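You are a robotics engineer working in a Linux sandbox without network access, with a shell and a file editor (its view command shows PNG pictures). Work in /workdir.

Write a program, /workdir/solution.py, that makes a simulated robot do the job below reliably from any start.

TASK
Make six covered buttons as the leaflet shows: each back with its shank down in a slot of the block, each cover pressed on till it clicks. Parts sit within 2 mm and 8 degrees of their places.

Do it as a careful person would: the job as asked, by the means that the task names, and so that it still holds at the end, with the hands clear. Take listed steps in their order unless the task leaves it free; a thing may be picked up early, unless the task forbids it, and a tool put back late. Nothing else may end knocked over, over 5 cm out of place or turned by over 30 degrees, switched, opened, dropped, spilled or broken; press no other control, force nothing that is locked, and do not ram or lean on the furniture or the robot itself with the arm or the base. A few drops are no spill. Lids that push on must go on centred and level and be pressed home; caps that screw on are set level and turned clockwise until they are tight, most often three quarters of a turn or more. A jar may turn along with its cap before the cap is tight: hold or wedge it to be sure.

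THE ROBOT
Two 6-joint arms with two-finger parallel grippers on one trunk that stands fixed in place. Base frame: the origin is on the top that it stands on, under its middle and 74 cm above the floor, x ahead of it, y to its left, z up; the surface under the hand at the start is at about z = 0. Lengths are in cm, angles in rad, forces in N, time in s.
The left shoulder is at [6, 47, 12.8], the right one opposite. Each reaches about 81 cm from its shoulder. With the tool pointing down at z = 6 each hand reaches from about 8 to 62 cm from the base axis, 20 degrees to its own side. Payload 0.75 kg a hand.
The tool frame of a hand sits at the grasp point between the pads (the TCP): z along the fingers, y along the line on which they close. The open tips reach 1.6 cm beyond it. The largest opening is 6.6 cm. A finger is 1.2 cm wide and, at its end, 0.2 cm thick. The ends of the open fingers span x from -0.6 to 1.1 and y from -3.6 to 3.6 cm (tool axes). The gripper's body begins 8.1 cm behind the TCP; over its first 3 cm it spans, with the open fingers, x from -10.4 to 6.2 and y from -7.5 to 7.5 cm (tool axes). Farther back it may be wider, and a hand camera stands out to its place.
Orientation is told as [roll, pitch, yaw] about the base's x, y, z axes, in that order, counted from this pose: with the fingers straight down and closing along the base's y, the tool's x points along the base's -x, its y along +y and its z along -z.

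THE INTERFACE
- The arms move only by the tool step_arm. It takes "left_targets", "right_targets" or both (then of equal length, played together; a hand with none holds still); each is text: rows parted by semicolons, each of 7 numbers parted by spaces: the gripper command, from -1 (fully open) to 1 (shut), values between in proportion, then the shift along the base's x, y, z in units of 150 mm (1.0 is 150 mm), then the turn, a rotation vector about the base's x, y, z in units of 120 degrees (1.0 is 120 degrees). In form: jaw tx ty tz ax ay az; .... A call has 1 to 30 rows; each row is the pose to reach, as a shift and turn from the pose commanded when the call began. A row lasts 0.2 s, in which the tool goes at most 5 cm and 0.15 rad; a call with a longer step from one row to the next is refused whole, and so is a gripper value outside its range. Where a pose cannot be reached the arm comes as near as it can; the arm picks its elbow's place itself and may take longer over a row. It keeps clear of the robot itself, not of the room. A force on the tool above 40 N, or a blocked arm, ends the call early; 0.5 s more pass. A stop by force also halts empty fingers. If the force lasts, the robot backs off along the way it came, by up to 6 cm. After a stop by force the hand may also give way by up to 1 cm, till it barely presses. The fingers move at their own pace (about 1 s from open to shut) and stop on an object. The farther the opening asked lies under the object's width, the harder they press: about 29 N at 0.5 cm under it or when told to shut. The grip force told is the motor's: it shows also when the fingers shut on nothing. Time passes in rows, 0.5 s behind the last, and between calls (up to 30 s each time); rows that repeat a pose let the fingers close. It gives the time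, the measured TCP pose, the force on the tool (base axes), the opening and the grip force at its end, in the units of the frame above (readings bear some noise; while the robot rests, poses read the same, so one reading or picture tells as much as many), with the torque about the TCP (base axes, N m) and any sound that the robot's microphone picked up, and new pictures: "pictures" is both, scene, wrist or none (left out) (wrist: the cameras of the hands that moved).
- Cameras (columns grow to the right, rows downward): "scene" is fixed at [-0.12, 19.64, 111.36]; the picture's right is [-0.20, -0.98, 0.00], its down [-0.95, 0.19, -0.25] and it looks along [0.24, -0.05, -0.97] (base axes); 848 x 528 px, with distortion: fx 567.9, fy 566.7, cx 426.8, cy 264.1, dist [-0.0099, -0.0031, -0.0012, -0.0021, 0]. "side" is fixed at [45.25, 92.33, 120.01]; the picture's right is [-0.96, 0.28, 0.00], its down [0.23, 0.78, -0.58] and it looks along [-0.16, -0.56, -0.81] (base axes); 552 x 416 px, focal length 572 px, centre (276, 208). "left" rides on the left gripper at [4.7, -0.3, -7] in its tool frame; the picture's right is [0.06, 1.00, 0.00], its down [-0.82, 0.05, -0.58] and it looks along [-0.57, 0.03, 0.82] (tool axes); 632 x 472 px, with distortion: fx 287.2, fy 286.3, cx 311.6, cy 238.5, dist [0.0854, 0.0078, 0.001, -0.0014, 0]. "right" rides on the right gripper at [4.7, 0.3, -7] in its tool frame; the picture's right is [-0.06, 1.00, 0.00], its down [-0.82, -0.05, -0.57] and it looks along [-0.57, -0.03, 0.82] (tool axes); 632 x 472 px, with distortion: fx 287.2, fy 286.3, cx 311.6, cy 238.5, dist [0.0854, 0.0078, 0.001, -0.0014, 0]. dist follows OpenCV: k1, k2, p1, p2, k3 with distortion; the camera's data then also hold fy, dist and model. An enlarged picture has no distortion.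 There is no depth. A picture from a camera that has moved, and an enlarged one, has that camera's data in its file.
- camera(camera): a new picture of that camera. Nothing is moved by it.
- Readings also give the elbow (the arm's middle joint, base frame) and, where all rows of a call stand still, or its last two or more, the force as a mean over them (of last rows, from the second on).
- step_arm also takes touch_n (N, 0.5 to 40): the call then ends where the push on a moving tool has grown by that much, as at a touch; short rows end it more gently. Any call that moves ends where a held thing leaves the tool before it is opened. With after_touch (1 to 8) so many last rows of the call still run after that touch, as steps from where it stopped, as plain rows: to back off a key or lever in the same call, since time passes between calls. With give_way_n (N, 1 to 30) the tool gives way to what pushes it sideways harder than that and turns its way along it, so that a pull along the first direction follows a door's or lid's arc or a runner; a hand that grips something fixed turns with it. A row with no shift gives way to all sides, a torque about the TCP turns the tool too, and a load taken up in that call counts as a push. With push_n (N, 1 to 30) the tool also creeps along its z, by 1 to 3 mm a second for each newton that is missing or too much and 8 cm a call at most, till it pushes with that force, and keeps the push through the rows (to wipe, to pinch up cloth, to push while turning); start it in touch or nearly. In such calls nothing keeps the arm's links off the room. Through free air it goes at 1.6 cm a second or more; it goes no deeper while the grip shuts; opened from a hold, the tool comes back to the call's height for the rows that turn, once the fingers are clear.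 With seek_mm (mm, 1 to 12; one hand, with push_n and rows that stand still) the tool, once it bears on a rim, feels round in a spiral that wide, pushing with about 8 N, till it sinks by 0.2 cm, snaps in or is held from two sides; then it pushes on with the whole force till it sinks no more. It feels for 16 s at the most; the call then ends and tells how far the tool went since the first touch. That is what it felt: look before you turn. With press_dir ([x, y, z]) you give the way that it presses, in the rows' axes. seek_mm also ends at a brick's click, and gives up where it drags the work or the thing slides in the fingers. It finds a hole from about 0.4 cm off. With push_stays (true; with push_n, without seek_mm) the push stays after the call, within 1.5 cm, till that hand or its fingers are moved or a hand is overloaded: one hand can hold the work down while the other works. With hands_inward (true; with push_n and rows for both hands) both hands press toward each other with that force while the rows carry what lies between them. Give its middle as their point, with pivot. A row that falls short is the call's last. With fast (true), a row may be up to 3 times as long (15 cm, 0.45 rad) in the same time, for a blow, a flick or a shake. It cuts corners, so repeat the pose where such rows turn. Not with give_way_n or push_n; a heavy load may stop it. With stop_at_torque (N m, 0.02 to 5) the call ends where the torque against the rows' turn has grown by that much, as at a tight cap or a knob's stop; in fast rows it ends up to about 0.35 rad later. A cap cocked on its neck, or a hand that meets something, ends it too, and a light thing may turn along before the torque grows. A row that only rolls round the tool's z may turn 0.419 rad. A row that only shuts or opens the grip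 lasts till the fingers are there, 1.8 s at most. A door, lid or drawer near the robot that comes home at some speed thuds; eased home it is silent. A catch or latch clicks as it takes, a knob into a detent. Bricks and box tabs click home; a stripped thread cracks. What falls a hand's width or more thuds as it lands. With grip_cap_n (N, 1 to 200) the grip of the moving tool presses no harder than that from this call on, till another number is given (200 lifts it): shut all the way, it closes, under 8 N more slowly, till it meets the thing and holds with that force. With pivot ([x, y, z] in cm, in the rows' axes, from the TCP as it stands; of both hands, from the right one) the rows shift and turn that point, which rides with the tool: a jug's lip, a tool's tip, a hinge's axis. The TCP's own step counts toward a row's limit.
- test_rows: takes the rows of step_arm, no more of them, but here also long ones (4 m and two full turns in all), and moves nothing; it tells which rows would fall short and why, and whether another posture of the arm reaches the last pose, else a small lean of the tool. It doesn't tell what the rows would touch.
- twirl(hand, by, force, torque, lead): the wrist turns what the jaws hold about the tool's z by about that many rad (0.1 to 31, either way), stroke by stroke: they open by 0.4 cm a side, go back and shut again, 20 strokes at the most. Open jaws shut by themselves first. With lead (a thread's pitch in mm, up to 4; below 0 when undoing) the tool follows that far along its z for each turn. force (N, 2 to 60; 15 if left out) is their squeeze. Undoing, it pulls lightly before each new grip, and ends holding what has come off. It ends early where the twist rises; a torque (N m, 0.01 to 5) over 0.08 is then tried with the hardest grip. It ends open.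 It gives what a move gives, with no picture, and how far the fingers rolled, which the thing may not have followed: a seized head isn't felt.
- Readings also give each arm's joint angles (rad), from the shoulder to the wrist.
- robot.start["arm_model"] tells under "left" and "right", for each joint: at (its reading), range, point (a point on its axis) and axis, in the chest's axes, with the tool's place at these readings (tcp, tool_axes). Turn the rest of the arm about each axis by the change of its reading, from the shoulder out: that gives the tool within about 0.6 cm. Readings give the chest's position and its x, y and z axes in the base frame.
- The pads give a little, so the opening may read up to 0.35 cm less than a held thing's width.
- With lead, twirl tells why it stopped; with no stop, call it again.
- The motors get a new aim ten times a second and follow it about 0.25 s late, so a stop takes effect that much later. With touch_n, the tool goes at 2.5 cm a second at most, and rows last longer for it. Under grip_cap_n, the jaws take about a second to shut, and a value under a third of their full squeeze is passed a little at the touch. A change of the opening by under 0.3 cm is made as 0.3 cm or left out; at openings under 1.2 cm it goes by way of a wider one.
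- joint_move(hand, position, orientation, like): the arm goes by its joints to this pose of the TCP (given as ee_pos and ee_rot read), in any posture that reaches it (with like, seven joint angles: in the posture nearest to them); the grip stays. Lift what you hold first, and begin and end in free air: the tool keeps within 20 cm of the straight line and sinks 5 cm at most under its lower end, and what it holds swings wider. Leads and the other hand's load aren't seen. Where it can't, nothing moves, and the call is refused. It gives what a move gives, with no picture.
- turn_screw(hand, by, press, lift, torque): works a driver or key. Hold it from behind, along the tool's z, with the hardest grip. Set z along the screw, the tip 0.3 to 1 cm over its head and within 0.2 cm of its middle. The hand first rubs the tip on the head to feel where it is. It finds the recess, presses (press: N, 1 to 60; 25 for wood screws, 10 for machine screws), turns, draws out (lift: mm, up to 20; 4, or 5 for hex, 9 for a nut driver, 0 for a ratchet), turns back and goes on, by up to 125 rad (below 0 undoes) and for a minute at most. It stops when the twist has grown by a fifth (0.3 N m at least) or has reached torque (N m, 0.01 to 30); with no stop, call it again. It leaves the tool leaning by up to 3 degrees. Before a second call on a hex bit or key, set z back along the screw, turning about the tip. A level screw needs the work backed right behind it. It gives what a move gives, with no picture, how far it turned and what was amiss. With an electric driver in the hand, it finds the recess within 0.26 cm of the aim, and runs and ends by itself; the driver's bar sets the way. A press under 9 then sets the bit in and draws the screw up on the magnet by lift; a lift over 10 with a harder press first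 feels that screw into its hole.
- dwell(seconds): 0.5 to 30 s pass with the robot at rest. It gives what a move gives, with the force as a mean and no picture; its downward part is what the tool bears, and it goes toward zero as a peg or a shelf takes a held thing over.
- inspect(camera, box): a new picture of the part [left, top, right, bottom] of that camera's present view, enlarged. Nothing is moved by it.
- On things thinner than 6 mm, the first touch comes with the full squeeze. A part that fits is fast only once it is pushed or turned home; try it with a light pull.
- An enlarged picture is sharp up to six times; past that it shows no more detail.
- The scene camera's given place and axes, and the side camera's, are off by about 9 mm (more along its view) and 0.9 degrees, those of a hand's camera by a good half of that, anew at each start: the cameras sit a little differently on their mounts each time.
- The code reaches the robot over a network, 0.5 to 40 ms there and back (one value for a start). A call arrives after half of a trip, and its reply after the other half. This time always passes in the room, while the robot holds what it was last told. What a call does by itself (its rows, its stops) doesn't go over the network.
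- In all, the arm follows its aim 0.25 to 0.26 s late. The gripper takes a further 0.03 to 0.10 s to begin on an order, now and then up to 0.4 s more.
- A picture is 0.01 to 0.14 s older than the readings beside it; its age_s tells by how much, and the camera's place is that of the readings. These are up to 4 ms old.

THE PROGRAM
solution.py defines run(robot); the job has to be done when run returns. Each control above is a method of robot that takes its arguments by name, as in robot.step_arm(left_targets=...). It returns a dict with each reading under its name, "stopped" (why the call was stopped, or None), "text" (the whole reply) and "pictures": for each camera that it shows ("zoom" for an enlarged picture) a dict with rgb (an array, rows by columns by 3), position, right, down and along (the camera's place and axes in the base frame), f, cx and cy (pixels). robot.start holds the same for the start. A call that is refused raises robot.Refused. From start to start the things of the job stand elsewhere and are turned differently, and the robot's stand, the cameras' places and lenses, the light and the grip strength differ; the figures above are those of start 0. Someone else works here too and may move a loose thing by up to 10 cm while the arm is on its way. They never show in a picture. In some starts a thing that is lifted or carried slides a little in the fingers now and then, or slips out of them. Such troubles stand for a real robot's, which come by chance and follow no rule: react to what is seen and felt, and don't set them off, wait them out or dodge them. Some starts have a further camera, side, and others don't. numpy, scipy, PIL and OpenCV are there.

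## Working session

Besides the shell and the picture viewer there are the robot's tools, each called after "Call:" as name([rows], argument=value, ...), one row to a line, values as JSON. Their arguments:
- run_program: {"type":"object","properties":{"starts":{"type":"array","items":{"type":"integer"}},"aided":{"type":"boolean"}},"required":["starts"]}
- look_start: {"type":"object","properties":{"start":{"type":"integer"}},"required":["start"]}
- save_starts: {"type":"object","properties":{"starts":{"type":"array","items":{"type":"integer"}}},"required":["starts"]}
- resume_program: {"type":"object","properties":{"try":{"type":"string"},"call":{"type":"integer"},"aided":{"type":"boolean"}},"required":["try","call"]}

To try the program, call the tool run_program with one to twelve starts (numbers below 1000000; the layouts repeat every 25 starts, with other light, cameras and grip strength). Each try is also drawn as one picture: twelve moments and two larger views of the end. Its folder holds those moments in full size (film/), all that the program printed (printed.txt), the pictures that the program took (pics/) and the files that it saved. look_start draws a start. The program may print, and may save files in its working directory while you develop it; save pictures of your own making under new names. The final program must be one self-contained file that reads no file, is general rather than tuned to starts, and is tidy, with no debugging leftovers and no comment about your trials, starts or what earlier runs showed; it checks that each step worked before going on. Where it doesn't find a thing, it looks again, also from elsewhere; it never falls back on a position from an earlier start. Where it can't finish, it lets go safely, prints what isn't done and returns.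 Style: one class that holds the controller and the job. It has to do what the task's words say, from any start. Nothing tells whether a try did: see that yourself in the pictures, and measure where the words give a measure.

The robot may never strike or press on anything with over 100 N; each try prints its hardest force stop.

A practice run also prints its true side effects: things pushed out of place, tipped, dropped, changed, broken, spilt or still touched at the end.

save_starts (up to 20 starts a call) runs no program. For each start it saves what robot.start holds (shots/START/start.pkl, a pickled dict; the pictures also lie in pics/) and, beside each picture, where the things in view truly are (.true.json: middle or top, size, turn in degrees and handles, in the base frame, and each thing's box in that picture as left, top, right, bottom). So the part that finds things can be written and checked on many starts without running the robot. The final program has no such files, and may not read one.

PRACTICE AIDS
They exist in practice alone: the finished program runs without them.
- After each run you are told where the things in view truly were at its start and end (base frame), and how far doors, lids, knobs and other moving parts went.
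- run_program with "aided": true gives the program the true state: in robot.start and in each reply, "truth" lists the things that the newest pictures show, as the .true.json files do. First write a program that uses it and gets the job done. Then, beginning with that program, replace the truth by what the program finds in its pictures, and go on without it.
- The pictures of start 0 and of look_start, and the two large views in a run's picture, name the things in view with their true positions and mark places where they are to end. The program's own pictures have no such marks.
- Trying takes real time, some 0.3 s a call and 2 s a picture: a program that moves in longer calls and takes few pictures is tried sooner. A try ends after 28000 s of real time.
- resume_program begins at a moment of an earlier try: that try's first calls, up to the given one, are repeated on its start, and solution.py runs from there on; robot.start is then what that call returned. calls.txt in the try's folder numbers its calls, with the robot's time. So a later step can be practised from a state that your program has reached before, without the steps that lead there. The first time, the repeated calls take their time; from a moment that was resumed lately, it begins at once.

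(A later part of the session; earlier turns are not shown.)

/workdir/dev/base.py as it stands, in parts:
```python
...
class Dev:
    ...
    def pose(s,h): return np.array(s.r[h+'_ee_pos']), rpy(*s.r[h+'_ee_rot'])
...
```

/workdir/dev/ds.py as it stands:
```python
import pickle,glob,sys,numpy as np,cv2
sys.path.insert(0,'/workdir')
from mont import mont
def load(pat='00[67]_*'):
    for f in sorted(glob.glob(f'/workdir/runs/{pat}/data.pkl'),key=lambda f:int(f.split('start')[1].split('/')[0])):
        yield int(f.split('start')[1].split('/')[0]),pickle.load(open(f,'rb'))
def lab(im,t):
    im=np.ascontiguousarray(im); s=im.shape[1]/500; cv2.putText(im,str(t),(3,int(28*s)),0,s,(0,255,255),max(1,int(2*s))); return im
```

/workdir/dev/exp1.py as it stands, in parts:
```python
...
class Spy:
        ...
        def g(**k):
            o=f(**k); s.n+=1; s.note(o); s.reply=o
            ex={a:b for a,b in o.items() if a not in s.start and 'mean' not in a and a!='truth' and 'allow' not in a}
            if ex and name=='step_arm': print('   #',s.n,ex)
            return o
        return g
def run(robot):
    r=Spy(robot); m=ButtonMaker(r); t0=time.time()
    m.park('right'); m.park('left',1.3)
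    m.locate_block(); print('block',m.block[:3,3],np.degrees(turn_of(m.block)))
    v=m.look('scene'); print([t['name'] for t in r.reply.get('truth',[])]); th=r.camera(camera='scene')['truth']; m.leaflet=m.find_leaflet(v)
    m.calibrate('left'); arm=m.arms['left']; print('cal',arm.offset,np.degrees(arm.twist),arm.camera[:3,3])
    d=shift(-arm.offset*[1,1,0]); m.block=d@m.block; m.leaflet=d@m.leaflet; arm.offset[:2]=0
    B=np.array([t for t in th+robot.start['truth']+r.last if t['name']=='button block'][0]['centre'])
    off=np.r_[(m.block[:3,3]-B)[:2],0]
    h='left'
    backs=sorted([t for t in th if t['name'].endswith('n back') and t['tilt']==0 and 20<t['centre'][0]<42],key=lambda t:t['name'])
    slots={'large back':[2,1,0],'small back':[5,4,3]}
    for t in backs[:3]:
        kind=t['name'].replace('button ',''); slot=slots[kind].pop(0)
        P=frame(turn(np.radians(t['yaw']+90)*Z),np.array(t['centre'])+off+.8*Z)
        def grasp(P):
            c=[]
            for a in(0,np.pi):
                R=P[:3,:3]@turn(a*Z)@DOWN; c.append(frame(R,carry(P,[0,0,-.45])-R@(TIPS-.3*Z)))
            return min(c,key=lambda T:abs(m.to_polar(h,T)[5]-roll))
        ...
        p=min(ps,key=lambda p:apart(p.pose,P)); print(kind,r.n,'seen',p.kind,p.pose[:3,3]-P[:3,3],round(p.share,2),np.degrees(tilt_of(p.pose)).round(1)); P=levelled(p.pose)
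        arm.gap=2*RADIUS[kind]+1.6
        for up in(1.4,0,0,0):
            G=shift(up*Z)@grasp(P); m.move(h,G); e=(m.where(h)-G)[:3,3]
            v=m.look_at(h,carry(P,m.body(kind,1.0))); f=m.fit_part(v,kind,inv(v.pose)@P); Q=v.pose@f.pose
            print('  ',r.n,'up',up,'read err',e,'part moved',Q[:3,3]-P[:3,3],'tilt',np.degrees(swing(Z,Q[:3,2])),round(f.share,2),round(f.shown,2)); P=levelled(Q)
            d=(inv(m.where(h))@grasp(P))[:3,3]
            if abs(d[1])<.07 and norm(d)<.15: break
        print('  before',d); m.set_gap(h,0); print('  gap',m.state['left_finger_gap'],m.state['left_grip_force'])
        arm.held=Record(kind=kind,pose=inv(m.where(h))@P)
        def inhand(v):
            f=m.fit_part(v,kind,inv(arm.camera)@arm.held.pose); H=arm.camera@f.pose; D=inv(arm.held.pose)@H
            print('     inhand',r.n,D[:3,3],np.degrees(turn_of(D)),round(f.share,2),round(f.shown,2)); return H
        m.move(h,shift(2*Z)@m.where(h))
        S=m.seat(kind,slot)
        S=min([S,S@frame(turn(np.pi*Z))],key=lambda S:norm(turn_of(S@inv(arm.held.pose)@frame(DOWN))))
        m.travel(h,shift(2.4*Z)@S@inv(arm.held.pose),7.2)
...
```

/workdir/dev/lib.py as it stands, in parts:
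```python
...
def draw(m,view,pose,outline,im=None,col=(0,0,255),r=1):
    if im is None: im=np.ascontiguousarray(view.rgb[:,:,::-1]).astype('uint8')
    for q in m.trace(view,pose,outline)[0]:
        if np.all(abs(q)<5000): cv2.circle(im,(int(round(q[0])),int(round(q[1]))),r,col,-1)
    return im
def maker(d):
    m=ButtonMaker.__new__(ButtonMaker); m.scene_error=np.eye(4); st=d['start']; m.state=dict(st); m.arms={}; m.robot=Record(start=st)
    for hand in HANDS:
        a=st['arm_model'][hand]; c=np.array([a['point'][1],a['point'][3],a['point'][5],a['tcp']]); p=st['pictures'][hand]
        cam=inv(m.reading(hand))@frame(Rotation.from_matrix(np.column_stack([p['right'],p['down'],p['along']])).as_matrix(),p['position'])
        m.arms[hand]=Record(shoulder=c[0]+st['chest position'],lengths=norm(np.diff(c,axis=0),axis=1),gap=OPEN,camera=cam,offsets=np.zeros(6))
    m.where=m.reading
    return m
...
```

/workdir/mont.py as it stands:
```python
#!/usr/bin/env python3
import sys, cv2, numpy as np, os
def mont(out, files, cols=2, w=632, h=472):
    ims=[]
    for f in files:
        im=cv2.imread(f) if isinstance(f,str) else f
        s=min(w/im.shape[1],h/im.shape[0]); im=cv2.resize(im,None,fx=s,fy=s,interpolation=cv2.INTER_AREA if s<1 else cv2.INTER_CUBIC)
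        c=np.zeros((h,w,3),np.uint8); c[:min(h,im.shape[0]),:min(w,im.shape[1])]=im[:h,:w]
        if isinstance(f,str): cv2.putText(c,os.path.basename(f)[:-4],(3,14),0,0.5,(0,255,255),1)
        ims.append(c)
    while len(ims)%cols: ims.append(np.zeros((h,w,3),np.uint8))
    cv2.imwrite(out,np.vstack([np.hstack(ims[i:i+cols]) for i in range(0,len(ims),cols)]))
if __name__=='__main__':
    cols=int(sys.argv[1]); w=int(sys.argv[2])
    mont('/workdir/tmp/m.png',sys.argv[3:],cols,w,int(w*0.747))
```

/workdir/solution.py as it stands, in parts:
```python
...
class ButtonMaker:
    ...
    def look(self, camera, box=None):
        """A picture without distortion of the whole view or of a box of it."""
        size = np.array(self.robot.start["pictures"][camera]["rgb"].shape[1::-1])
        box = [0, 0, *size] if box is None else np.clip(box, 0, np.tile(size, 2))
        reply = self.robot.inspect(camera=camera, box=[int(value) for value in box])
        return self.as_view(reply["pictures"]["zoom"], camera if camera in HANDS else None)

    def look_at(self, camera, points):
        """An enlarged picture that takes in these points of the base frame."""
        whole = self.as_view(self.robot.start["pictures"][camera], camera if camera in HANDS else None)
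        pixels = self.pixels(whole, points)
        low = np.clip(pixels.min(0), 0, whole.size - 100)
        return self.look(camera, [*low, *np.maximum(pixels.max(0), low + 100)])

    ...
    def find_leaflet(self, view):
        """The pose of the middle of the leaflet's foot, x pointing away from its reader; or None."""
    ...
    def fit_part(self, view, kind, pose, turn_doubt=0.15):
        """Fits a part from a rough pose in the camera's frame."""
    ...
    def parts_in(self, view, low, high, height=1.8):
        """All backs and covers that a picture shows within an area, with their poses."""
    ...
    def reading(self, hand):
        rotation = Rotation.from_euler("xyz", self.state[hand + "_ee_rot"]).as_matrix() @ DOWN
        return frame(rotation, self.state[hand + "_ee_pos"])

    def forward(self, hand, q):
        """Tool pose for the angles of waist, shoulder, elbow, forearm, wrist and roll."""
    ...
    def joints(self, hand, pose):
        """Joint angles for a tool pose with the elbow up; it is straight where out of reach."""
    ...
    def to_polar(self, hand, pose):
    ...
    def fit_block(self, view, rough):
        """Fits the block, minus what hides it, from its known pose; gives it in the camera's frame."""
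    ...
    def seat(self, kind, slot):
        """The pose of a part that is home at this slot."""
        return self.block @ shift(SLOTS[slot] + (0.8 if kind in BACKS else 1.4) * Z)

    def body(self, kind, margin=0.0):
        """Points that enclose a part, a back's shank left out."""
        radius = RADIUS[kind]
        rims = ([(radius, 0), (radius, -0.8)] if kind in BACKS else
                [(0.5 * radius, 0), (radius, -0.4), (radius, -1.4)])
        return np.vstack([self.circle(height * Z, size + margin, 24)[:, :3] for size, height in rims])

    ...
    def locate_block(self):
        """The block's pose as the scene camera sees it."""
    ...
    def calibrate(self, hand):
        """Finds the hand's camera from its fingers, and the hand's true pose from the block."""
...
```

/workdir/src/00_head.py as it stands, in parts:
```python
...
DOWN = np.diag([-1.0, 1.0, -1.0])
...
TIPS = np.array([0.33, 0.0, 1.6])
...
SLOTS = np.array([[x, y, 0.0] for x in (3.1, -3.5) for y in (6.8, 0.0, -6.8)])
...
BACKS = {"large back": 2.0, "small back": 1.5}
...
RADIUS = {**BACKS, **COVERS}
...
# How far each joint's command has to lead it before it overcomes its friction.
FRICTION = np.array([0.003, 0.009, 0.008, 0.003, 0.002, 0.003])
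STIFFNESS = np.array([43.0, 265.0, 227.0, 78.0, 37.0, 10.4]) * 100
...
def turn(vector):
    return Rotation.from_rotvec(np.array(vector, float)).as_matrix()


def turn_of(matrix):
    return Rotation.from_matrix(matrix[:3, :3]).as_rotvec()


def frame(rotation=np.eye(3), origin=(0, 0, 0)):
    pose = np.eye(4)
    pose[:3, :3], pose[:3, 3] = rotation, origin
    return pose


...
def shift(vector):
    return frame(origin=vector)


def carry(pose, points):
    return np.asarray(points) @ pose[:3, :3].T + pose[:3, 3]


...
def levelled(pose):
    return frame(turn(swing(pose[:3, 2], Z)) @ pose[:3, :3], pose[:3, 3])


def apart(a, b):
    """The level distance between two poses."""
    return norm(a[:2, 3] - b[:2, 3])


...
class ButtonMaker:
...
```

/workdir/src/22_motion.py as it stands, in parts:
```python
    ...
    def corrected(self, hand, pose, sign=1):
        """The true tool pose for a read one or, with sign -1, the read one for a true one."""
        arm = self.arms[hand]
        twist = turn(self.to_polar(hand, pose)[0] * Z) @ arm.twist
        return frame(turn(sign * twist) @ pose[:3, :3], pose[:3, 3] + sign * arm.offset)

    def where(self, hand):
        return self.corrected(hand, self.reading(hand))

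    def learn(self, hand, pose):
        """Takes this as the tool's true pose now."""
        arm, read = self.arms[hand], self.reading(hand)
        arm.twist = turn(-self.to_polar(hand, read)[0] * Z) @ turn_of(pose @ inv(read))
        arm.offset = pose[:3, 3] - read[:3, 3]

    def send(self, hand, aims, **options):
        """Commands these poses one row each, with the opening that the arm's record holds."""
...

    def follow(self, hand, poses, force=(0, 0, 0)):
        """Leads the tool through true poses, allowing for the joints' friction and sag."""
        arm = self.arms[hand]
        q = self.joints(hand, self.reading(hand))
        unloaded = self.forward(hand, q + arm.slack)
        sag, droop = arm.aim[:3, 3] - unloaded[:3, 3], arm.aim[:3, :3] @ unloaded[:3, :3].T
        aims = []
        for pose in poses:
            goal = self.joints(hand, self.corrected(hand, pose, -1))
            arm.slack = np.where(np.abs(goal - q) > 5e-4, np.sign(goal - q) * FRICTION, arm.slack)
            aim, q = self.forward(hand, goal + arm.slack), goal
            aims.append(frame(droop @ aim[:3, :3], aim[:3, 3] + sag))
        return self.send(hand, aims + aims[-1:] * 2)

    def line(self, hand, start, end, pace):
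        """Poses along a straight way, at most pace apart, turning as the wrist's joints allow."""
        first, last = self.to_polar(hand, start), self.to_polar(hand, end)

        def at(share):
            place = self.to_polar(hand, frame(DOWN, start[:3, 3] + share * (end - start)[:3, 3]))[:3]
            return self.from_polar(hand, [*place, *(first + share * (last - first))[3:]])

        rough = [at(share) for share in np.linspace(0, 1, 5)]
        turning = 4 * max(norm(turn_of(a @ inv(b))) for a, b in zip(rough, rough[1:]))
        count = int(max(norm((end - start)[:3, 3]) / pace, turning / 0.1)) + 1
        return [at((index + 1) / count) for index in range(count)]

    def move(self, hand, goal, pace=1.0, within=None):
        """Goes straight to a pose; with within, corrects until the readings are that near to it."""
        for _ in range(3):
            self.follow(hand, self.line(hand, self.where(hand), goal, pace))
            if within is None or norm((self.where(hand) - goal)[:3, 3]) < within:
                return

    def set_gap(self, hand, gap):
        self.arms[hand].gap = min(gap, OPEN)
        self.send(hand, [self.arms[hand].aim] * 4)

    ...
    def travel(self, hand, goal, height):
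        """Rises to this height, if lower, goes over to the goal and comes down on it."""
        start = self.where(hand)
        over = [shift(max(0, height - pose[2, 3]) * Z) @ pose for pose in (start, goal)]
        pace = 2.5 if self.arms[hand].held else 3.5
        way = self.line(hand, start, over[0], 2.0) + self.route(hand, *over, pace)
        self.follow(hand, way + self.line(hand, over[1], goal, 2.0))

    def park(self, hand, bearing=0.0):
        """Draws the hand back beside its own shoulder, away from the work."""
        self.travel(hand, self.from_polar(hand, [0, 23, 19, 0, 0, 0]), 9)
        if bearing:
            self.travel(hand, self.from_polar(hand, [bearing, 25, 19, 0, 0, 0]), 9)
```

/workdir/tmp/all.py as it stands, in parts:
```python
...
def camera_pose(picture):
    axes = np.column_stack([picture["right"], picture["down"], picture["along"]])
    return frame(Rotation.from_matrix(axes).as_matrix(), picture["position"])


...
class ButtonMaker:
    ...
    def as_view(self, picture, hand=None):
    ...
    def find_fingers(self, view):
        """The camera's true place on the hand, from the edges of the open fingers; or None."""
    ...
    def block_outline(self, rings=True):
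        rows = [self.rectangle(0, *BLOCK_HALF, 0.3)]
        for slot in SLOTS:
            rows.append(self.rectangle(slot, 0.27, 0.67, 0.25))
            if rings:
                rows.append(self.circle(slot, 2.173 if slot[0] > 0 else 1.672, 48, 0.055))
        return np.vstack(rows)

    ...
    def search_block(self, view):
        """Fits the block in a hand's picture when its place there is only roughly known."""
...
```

View /workdir/tmp/m.png

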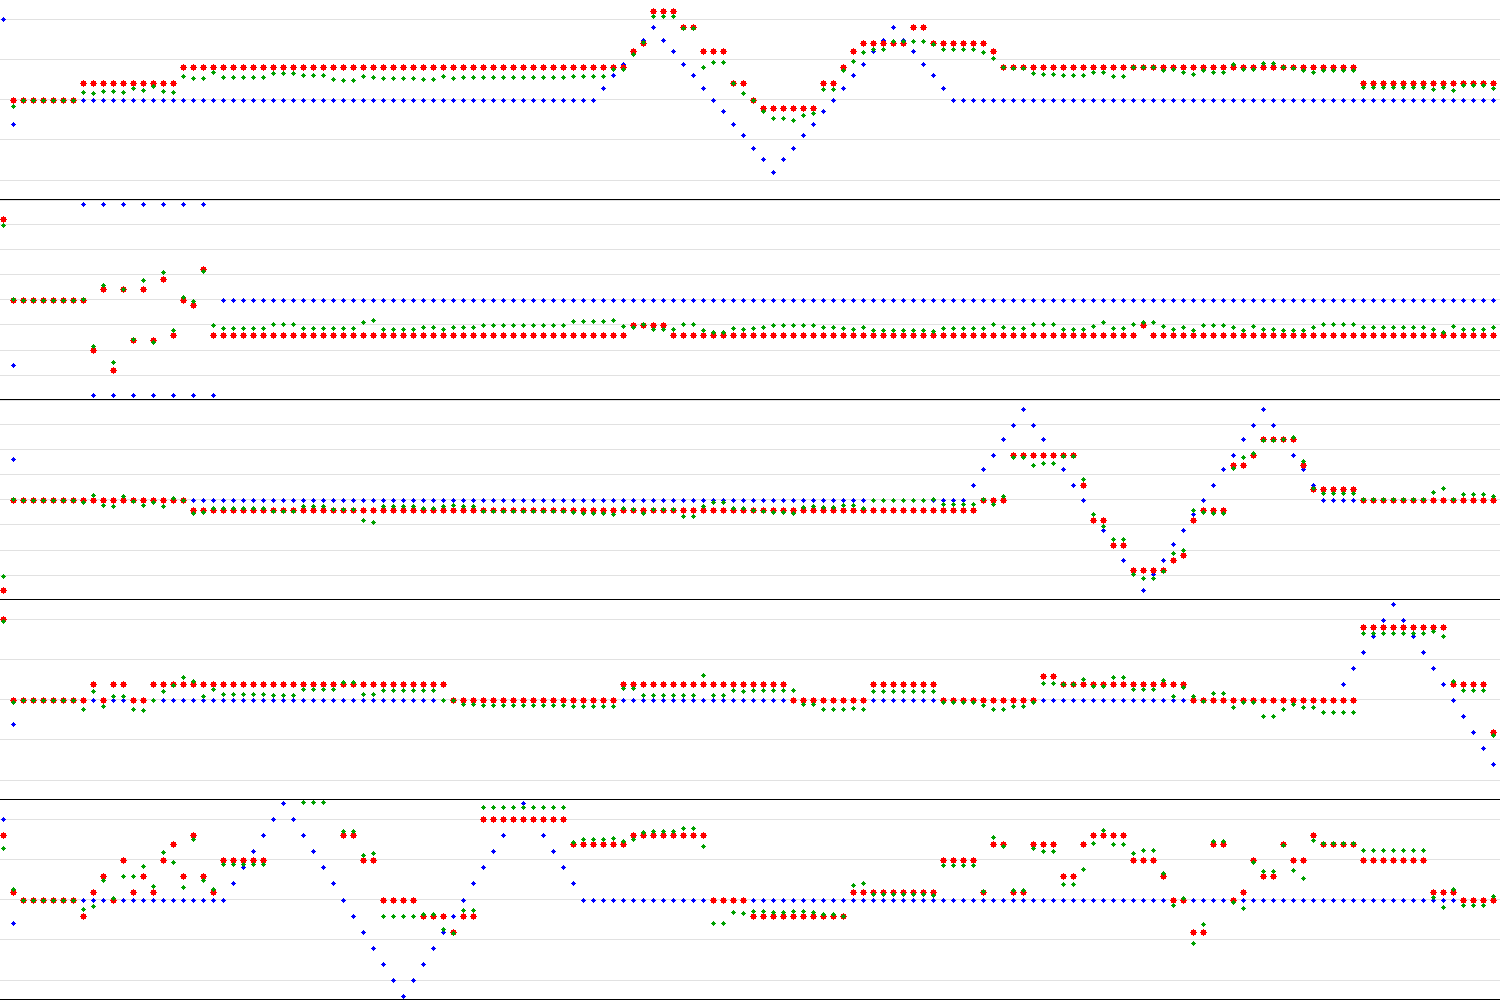

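```bash
cd /workdir && python3 - <<'EOF'
p='src/00_head.py'; s=open(p).read()
s=s.replace("FRICTION = np.array([0.003, 0.009, 0.008, 0.003, 0.002, 0.003])","FRICTION = np.array([0.0022, 0.0, 0.006, 0.002, 0.001, 0.002])\nSHOULDER_FRICTION = np.array([0, 0.0003, 0, 0, 0, 0])")
open(p,'w').write(s)
p='src/22_motion.py'; s=open(p).read()
a=s.index("    def follow("); b=s.index("    def line(")
s=s[:a]+'''    def drive(self, hand, postures):
        """Leads the joints through these angles, allowing for their friction and sag."""
        arm = self.arms[hand]
        q = self.joints(hand, self.reading(hand))
        unloaded = self.forward(hand, q + arm.slack)
        sag, droop = arm.aim[:3, 3] - unloaded[:3, 3], arm.aim[:3, :3] @ unloaded[:3, :3].T
        aims = []
        for goal in postures:
            friction = FRICTION + SHOULDER_FRICTION * self.to_polar(hand, self.forward(hand, goal))[1]
            arm.slack = np.where(np.abs(goal - q) > 4e-4, np.sign(goal - q) * friction, arm.slack)
            aim, q = self.forward(hand, goal + arm.slack), goal
            aims.append(frame(droop @ aim[:3, :3], aim[:3, 3] + sag))
        return self.send(hand, aims + aims[-1:] * 2)

    def follow(self, hand, poses):
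        return self.drive(hand, [self.joints(hand, self.corrected(hand, pose, -1)) for pose in poses])

    def levers(self, hand, q):
        """How the fingertips shift with each joint."""
        tips = [carry(self.forward(hand, q + step), TIPS) for step in 1e-4 * np.eye(7, 6)]
        return (np.array(tips[:6]) - tips[6]).T * 1e4

    def nudge(self, hand, step, rows=1):
        """A small shift by waist, shoulder and wrist; the elbow, which moves in jerks, is left at rest."""
        q = self.joints(hand, self.reading(hand))
        change = np.zeros(6)
        change[[0, 1, 4]] = np.linalg.solve(self.levers(hand, q)[:, [0, 1, 4]], step)
        return self.drive(hand, [q + change * (row + 1) / rows for row in range(rows)])

'''+s[b:]
open(p,'w').write(s)
EOF
python3 - <<'EOF'
s=open('/workdir/dev/exp1.py').read()
open('/workdir/dev/spy.py','w').write(s[:s.index('def run(')])
EOF
cat > dev/exp3.py <<'EOF'
def run(robot):
    r=Spy(robot); m=ButtonMaker(r); t0=time.time(); h='left'
    m.park('right'); m.park('left',1.3)
    m.locate_block(); v=m.look('scene'); th=r.last; m.leaflet=m.find_leaflet(v)
    m.calibrate('left'); arm=m.arms['left']
    d=shift(-arm.offset*[1,1,0]); m.block=d@m.block; m.leaflet=d@m.leaflet; arm.offset[:2]=0
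    B=np.array([t for t in th+robot.start['truth']+r.last if t['name']=='button block'][0]['centre']); off=np.r_[(m.block[:3,3]-B)[:2],0]
    def pick(t):
        kind=t['name'].replace('button ',''); mid,re=(.45,.3) if kind in BACKS else (.9,.25)
        P=frame(turn(np.radians(t['yaw']+90)*Z*(kind in BACKS)),np.array(t['centre'])+off+t['size'][2]/2*Z); P0=P
        def grasp(P):
            c=[]
            for a in(0,np.pi):
                R=(P if kind in BACKS else P0)[:3,:3]@turn(a*Z)@DOWN; c.append(frame(R,carry(P,[0,0,-mid])-R@(TIPS-re*Z)))
            return min(c,key=lambda T:abs(m.to_polar(h,T)[5]-roll))
        roll=0; roll=m.to_polar(h,grasp(P))[5]; arm.gap=2*RADIUS[kind]+1.6
        m.travel(h,shift(3.5*Z)@grasp(P),9)
        v=m.look(h); P=levelled(min(m.parts_in(v,P[:2,3]-5,P[:2,3]+5),key=lambda p:apart(p.pose,P)).pose)
        m.move(h,shift(1.5*Z)@grasp(P))
        v=m.look_at(h,carry(P,m.body(kind,1.0))); P=levelled(v.pose@m.fit_part(v,kind,inv(v.pose)@P).pose)
        G=grasp(P); m.move(h,G)
        for i in range(6):
            e=(G-m.where(h))[:3,3]
            if abs(e@G[:3,1])<.06 and norm(e)<.13: break
            m.nudge(h,e*.8)
        m.set_gap(h,0); print(kind,'nudges',i,e,'gap',m.state['left_finger_gap'],m.state['left_grip_force'])
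        arm.held=Record(kind=kind,pose=inv(m.where(h))@P); m.move(h,shift(2*Z)@m.where(h))
    def see(rough=0):
        v=m.look(h); f=m.fit_block(v,rough); g=m.fit_part(v,arm.held.kind,inv(arm.camera)@arm.held.pose); D=inv(arm.held.pose)@arm.camera@g.pose
        if f.share>.5: m.learn(h,m.block@inv(arm.camera@f.pose))
        return f'block {f.share:.2f} held {g.share:.2f} {D[:3,3]} {np.degrees(turn_of(D)).round(1)}'
    def bring(slot,up):
        kind=arm.held.kind; S=m.seat(kind,slot)
        S=min([S@frame(turn(a*Z)) for a in(np.arange(0,6.2,np.pi if kind in BACKS else .2))],key=lambda S:norm(turn_of(S@inv(arm.held.pose)@frame(DOWN))))
        m.travel(h,shift(up*Z)@S@inv(arm.held.pose),7.2)
        v=m.look_at(h,carry(m.where(h)@arm.held.pose,m.body(kind,.5))); arm.held.pose=arm.camera@m.fit_part(v,kind,inv(arm.camera)@arm.held.pose).pose
        print('slot',slot,see(.8)); return S
    def back_to(saved):
        m.send(h,[saved[0]]*3); arm.slack=saved[1]
    pick([t for t in th if t['name']=='large button back' and abs(t['centre'][0]-B[0]-4)<1.5][0])
    rng=np.random.default_rng(0)
    for slot in(3,0,5,2):
        S=bring(slot,2.4); tip=lambda:carry(m.where(h)@arm.held.pose,[0,0,-1.6])-S[:3,3]+.8*Z
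        for rep in range(4):
            m.move(h,shift(2.4*Z+rng.normal(size=3)*.3)@S@inv(arm.held.pose)); n0=r.n; txt=''
            m.move(h,shift(1.35*Z)@S@inv(arm.held.pose))
            for peck in range(10):
                for i in range(6):
                    e=tip()
                    if norm(e[:2])<.06 and e[2]<.4: break
                    m.nudge(h,np.r_[-.7*e[:2],0 if .08<e[2]<.35 else .22-e[2]])
                e=tip(); z0=e[2]; asked=z0+.3; m.nudge(h,-asked*Z,3); e2=tip(); txt+=f' |{i} {(e*100).round().astype(int)}>{(e2*100).round().astype(int)}'
                if e2[2]>-.15 and rep%2:
                    m.nudge(h,np.r_[-2*e2[:2],-.05]); e3=tip(); m.nudge(h,np.r_[e2[:2],-.02]); asked+=.07; e2=tip(); txt+=f'~{(e3*100).round().astype(int)}'
                if e2[2]>-.15 and norm(e2[:2])<.07: m.nudge(h,-.2*Z); asked+=.2; e2=tip(); txt+='+'
                if e2[2]<-.15: break
                m.nudge(h,(asked-z0+.2)*Z)
            m.nudge(h,-(.8+z0-asked+.05)*Z,3); print('  calls',r.n-n0,txt,'end',tip())
        print('  ',see())
    m.set_gap(h,5.2); arm.held=None; m.filled[2]='large back'; m.move(h,shift(4*Z)@m.where(h))
    t=[t for t in th if t['name']=='red button cover'][0]
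    if norm(t['centre'][:2]-arm.shoulder[:2])>58: return
    pick(t); S=bring(2,2.4); tip=lambda:carry(m.where(h)@arm.held.pose,[0,0,-1.4])-S[:3,3]+.6*Z
    def true():
        t=[t for t in r.last if t['name']=='red button cover'][0]; return t['centre']-(B+SLOTS[slot]+Z),t['tilt']
    m.move(h,shift(1.35*Z)@S@inv(arm.held.pose)); print(see(),tip(),true())
    for i in range(6):
        e=tip()
        if norm(e[:2])<.06 and e[2]<.4: break
        m.nudge(h,np.r_[-.7*e[:2],0 if .08<e[2]<.35 else .22-e[2]])
    print(tip())
    for i in range(3): m.nudge(h,-.3*Z,3); print(' down',tip(),m.state['left_mean force'])
    print(see(),tip(),true())
    q=m.joints(h,m.reading(h)); A=arm.aim; F0=m.forward(h,q)
    def loaded(F):
        T=m.forward(h,q+m.levers(h,q).T@(-F*Z)/STIFFNESS); return frame(T[:3,:3]@F0[:3,:3].T@A[:3,:3],A[:3,3]+(T-F0)[:3,3])
    for F in range(3,37,3):
        o=m.send(h,[loaded(F)]*3); print(' F',F,tip(),m.state['left_mean force'],((m.joints(h,m.reading(h))-q)*1000).round(),m.state['left_finger_gap'])
        if 'click' in o['text']: print(o['text']); break
    print(see(),tip(),true())
    m.send(h,[loaded(F/2),A,A,A]); print(see(),tip(),true())
    m.set_gap(h,5.6); m.move(h,shift(4*Z)@m.where(h)); m.look(h); print(true())
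EOF
cat src/*.py dev/spy.py dev/exp3.py > solution.py
```

```text
(no output)
```

Call:
run_program(starts=[4,9], aided=true)

```text
start 4: the program ran to its end; ended at 266 s after 211 calls; force stops 0; side effects: none; picture: runs/012_start4/film.png
truly, at the start (base frame, cm): large button back middle [43.1, 56.8, 0.8], turned -86.0 degrees; large button back middle [37.7, 39.0, 1.6], turned 0.0 degrees; large button back middle [33.9, 56.5, 0.8], turned -103.0 degrees; small button back middle [37.7, 46.2, 1.6], turned 0.0 degrees; small button back middle [30.2, 29.2, 1.6], turned -58.0 degrees; small button back middle [47.9, 41.4, 0.8], turned -29.0 degrees; blue button cover middle [19.3, -21.0, 0.7], turned -130.0 degrees; yellow button cover middle [36.1, -3.4, 1.5], turned -172.0 degrees; red button cover middle [15.6, -5.4, 0.7], turned -24.0 degrees; green button cover middle [30.7, -20.5, 1.5], turned -90.0 degrees; pink button cover middle [38.6, -13.3, 1.5], turned -90.0 degrees; orange button cover middle [29.4, -13.1, 1.5], turned 32.0 degrees; cover board middle [34.6, -13.3, 0.4], turned -90.0 degrees; button block middle [33.7, 14.0, 1.0], turned -90.0 degrees; back board middle [33.7, 39.0, 0.8], turned -90.0 degrees; button leaflet middle [58.5, 15.0, 13.3], turned -95.0 degrees
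truly, at the end (base frame, cm): large button back middle [43.1, 56.8, 0.8], turned -86.0 degrees; large button back middle [36.8, 7.3, 2.0], turned 92.0 degrees; large button back middle [33.9, 56.5, 0.8], turned -103.0 degrees; small button back middle [37.7, 46.2, 1.6], turned 0.0 degrees; small button back middle [30.2, 29.2, 1.6], turned -58.0 degrees; small button back middle [47.9, 41.4, 0.8], turned -29.0 degrees; blue button cover middle [19.3, -21.0, 0.7], turned -130.0 degrees; yellow button cover middle [36.1, -3.4, 1.5], turned -172.0 degrees; red button cover middle [36.8, 7.3, 2.8], turned -6.0 degrees; green button cover middle [30.7, -20.5, 1.5], turned -90.0 degrees; pink button cover middle [38.6, -13.3, 1.5], turned -90.0 degrees; orange button cover middle [29.4, -13.1, 1.5], turned 32.0 degrees; button block middle [33.6, 14.1, 1.0], turned -90.0 degrees; orange neckerchief middle [36.4, -47.3, 2.0], its own corners [[34.8, -60.5, 0.1], [40.9, -47.4, 0.1], [42.8, -33.0, 0.1], [24.0, -45.4, 0.1]], 24% lying open; button leaflet middle [58.5, 15.0, 13.3], turned -95.0 degrees; cover board middle [34.6, -13.3, 0.4], turned -90.0 degrees
 5 block 0.91 held 0.83 [ 0.   -0.   -0.01] [ 0.4 -1.   0.3]
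  calls 7  |3 [ 2  4 23]>[ -3  -5 -13]+ end [ 0.01 -0.01 -0.72]
  calls 11  |5 [ 1 -6 13]>[  5   1 -14]~[ -4   6 -19] end [-0.03  0.05 -0.82]
  calls 9  |5 [ 8 -7 31]>[ -2   7 -42] end [ 0.04 -0.03 -0.8 ]
  calls 7  |2 [-4 -1 -5]>[ 0 -6 -6]~[ -3   6 -19] end [-0.04  0.04 -0.55]
   block 0.92 held 0.86 [-0.01 -0.01  0.  ] [-0.4  0.5 -0. ]
slot 2 block 0.95 held 0.89 [-0.01 -0.01 -0.01] [-0.4  0.2 -0.1]
  calls 15  |4 [ 2  1 26]>[-14  -8  -4] |5 [ 6 -3 18]>[ -1   8 -23] end [-0.   -0.01 -0.66]
  calls 5  |2 [-2  4 12]>[ -1  -2 -16] end [-0.04  0.09 -0.75]
  calls 9  |5 [-4 -1 35]>[ -4   4 -33] end [-0.02  0.04 -0.74]
  calls 8  |5 [ 1 -1 37]>[ -4   6 -35] end [-0.04  0.08 -0.79]
   block 0.96 held 0.84 [-0.02 -0.01  0.02] [0.1 0.6 0.3]
red cover nudges 0 [ 0.03  0.01 -0.08] gap 4.31 19.6
slot 2 block 0.93 held 0.95 [-0.04 -0.02  0.06] [-0.   0.  -0.5]
block 0.94 held 0.97 [-0.04 -0.02  0.05] [-0.1  0.   0. ] [-0.27 -0.09  0.59] (array([-0.4, -0.1,  2.2]), 0)
[0.04 0.01 0.3 ]
 down [ 0.13 -0.03  0.06] [-0.93, 0.89, 2.05]
 down [ 0.19 -0.13 -0.1 ] [2.13, -2.89, 6.87]
 down [ 0.2  -0.14 -0.1 ] [-2.87, 3.68, 7.25]
block 0.95 held 0.96 [-0.01 -0.02  0.05] [-0.3  1.5  0.7] [ 0.25 -0.13 -0.12] (array([ 0.2, -0.1,  1.5]), 1)
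 F 3 [ 0.28 -0.08 -0.28] [-1.65, 2.02, 9.0] [ 1.  4. -2.  0.  2. -0.] 4.28
 F 6 [ 0.27 -0.05 -0.34] [0.44, -0.22, 11.42] [ 1.  4.  1.  0. -0.  0.] 4.28
 F 9 [ 0.15  0.08 -0.85] [-0.65, 0.68, 12.49] [-0. 12.  5.  3. -2. -2.] 4.31
   # 197 {'heard': 'snap'}
 F 12 [ 0.09  0.09 -1.07] [-1.38, 1.92, 11.82] [-1. 17.  3.  2. -0. -1.] 4.25
 F 15 [ 0.08  0.1  -1.08] [1.41, -1.71, 15.29] [-1. 17.  4.  2. -1. -2.] 4.25
 F 18 [ 0.08  0.1  -1.09] [0.71, -0.6, 18.28] [-0. 16.  6.  1. -3. -2.] 4.25
 F 21 [ 0.08  0.1  -1.1 ] [-0.65, 1.25, 21.54] [-0. 16.  6.  1. -3. -2.] 4.25
 F 24 [ 0.08  0.11 -1.1 ] [-1.68, 1.9, 22.36] [-0. 16.  6.  1. -3. -2.] 4.25
 F 27 [ 0.07  0.08 -1.25] [2.14, -3.06, 26.77] [-0. 17. 10.  0. -9. -0.] 4.25
 F 30 [ 0.07  0.08 -1.25] [1.27, -1.67, 27.89] [-0. 17. 10.  0. -9. -0.] 4.25
 F 33 [ 0.07  0.09 -1.25] [2.22, -2.4, 30.96] [ 1. 17.  9. -1. -8.  1.] 4.25
 F 36 [ 0.07  0.09 -1.25] [2.01, -2.96, 34.26] [ 1. 17.  9. -1. -8.  1.] 4.25
block 0.99 held 0.96 [-0.05 -0.01  0.51] [-0.3 -0.  -0.2] [ 0.08  0.07 -1.23] (array([-0. ,  0.1,  0.8]), 0)
block 0.98 held 0.96 [-0.06 -0.02  0.53] [-0.6  0.1  2.4] [ 0.05  0.11 -1.04] (array([-0.1,  0.1,  1. ]), 0)
(array([-0. ,  0.1,  0.8]), 0)

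start 9: the program crashed; ended at 31 s after 19 calls; force stops 0; side effects: none; picture: runs/012_start9/film.png
truly, at the start (base frame, cm): large button back middle [19.9, 50.3, 0.8], turned 34.0 degrees; large button back middle [37.7, 44.0, 1.6], turned 0.0 degrees; large button back middle [27.3, 54.3, 1.6], turned -136.0 degrees; small button back middle [37.7, 51.2, 1.6], turned 0.0 degrees; small button back middle [50.0, 54.7, 0.8], turned 74.0 degrees; small button back middle [30.2, 62.5, 0.8], turned -26.0 degrees; blue button cover middle [56.5, -16.1, 0.7], turned 62.0 degrees; yellow button cover middle [24.3, -24.5, 0.7], turned -76.0 degrees; red button cover middle [19.2, 0.8, 0.7], turned -64.0 degrees; green button cover middle [30.4, -14.4, 1.5], turned -95.0 degrees; pink button cover middle [39.0, -8.0, 1.5], turned -95.0 degrees; orange button cover middle [19.6, 9.2, 0.7], turned 2.0 degrees; orange neckerchief middle [36.4, -42.4, 2.0], its own corners [[34.7, -55.5, 0.1], [40.9, -42.5, 0.1], [42.8, -28.0, 0.1], [24.0, -40.4, 0.1]], 24% lying open; back board middle [33.7, 44.0, 0.8], turned -90.0 degrees; button block middle [33.7, 19.0, 1.0], turned -90.0 degrees; button leaflet middle [57.6, 18.3, 13.3], turned -87.0 degrees
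truly, at the end (base frame, cm): large button back middle [19.9, 50.3, 0.8], turned 34.0 degrees; large button back middle [37.7, 44.0, 1.6], turned 0.0 degrees; large button back middle [27.3, 54.3, 1.6], turned -136.0 degrees; small button back middle [37.7, 51.2, 1.6], turned 0.0 degrees; small button back middle [50.0, 54.7, 0.8], turned 74.0 degrees; small button back middle [30.2, 62.5, 0.8], turned -26.0 degrees; blue button cover middle [56.5, -16.1, 0.7], turned 62.0 degrees; yellow button cover middle [24.3, -24.5, 0.7], turned -76.0 degrees; red button cover middle [19.2, 0.8, 0.7], turned -64.0 degrees; green button cover middle [30.4, -14.4, 1.5], turned -95.0 degrees; pink button cover middle [39.0, -8.0, 1.5], turned -95.0 degrees; orange button cover middle [19.6, 9.2, 0.7], turned 2.0 degrees; button block middle [33.7, 19.0, 1.0], turned -90.0 degrees; orange neckerchief middle [36.4, -42.4, 2.0], its own corners [[34.7, -55.5, 0.1], [40.9, -42.5, 0.1], [42.8, -28.0, 0.1], [24.0, -40.4, 0.1]], 24% lying open; button leaflet middle [57.6, 18.3, 13.3], turned -87.0 degrees; cover board middle [35.0, -7.6, 0.4], turned -95.0 degrees
Traceback (most recent call last):
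  File "solution.py", line 738, in run
    m.calibrate('left'); arm=m.arms['left']
    ~~~~~~~~~~~^^^^^^^^
  File "solution.py", line 709, in calibrate
    raise Setback(f"the {hand} camera does not make out its fingers and the block")
<run_path>.Setback: the left camera does not make out its fingers and the block
```

```bash
cd /workdir && head -14 runs/012_start4/printed.txt | cut -c1-220; ./mont.py 3 520 $(ls runs/012_start4/pics/*zoom.png | tail -9 | sed -n '1p;4p;7p') $(ls runs/012_start4/pics/*zoom.png | tail -12 | head -1) $(ls runs/012_start4/pics/*zoom.png | tail -1) $(ls runs/012_start9/pics/*zoom.png | sed -n '2p;4p;6p;10p')
```

```text
large back nudges 2 [-0.03 -0.02  0.02] gap 3.88 19.6
slot 3 block 0.90 held 0.93 [-0.01 -0.01 -0.  ] [-0.3  0.3 -0.1]
  calls 4  |1 [-3  4 17]>[ -1   6 -31] end [-0.02  0.06 -0.81]
  calls 4  |1 [-3  1 16]>[ -1   8 -45] end [-0.02  0.09 -0.78]
  calls 7  |2 [-5 -1 24]>[  7   1 -14] |0 [ 5 -2 21]>[  0   4 -28] end [ 0.01  0.05 -0.81]
  calls 9  |5 [ 2 -4 25]>[  5   5 -16] end [ 0.06  0.02 -0.72]
   block 0.94 held 0.90 [-0.01 -0.01  0.  ] [-0.1 -0.1  0.1]
slot 0 block 0.93 held 0.92 [-0.01 -0.01 -0.  ] [-0.4  0.3 -0.2]
  calls 9  |5 [ 5  2 26]>[  5  -1 -11]+ end [-0.    0.01 -0.63]
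  calls 5  |2 [-3 -3 16]>[ -3   0 -31] end [-0.05  0.03 -0.83]
  calls 4  |1 [ 0  1 18]>[ -8  -3 -29] end [-0.05  0.03 -0.81]
  calls 6  |3 [-4 -1 24]>[ -6   5 -25] end [-0.05  0.09 -0.79]
   block 0.98 held 0.87 [-0.02 -0.01  0.01] [0.4 0.2 0.4]
slot 5 block 0.91 held 0.83 [ 0.   -0.   -0.01] [ 0.4 -1.   0.3]
```

View /workdir/tmp/m.png

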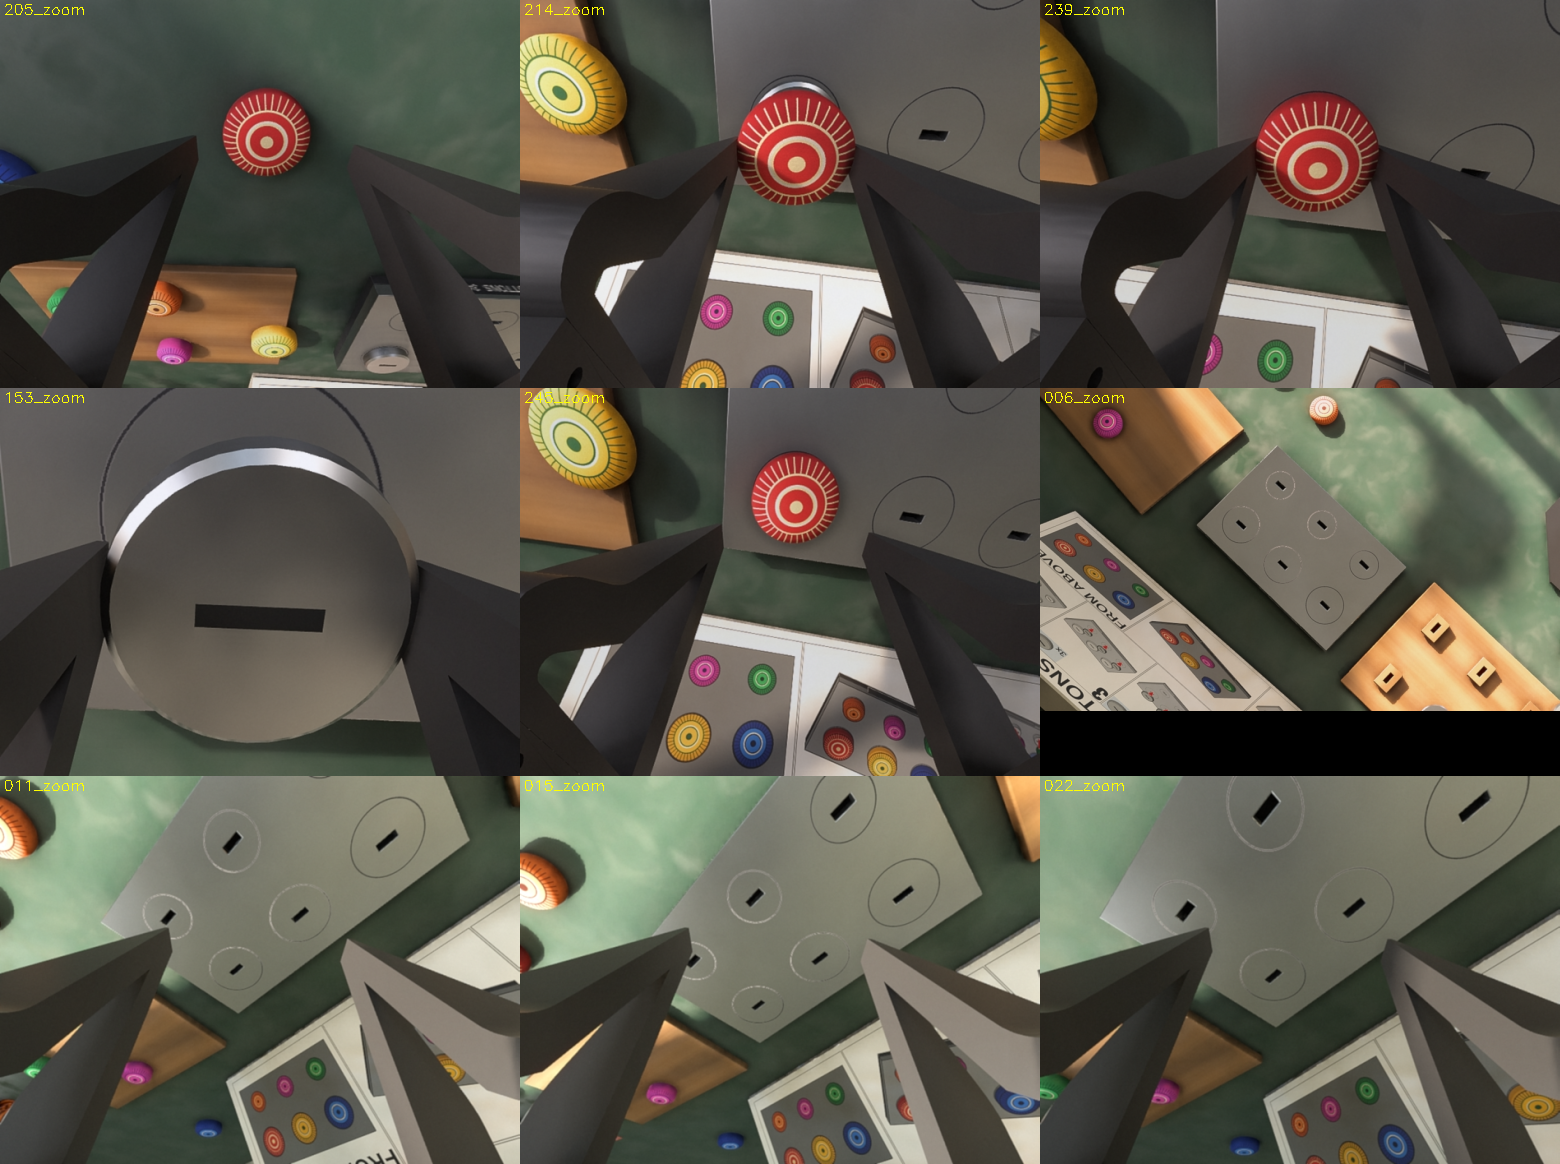

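```bash
cd /workdir && cat > dev/dbg2.py <<'EOF'
from lib import *
import json
d=[d for s,d in load('006_start9')][0]; m=maker(d); del m.where; m.filled={}
def pic(f):
    p=json.load(open(f[:-3]+'json')); p['rgb']=cv2.imread(f)[:,:,::-1]; return p
fs=sorted(glob.glob('/workdir/runs/012_start9/pics/*zoom.png'))
m=ButtonMaker(Record(start=d['start'])); it=iter(fs)
m.robot.inspect=lambda **k:{'pictures':{'zoom':pic(next(it))}}
m.locate_block(); print(m.block[:3,3],np.degrees(turn_of(m.block)))
ims=[]; arm=m.arms['left']
for f in fs[3::2]:
    p=pic(f); m.reading=lambda h:camera_pose(p)@inv(arm.mount)
    arm.camera=m.find_fingers(m.as_view(p,'left')); v=m.as_view(p,'left'); ft=m.search_block(v); print(arm.camera[:3,3],ft.share,(v.pose@ft.pose)[:3,3],np.degrees(turn_of(v.pose@ft.pose)))
    ims.append(draw(m,v,ft.pose,m.block_outline(),draw(m,v,inv(v.pose)@m.block,m.block_outline(),col=(255,0,0))))
mont('/workdir/tmp/m.png',ims,2,632,472)
EOF
cd dev && python3 dbg2.py
```

```text
[35.014 16.294  2.   ] [-0.    -0.     0.284]
[ 4.843 -0.274 -6.761] 0.27848288120459913 [33.272 18.204  1.981] [0.233 1.675 1.354]
[ 4.838 -0.266 -6.76 ] 0.2270099188409385 [33.199 18.076  0.992] [ 0.791 -7.498  1.682]
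[ 4.834 -0.269 -6.763] 0.2635944578056346 [35.014 17.802 -0.883] [-1.027  4.671  0.315]
[ 4.831 -0.272 -6.756] 0.2651854968922526 [34.738 18.295  0.451] [-0.797  4.44   0.71 ]
```

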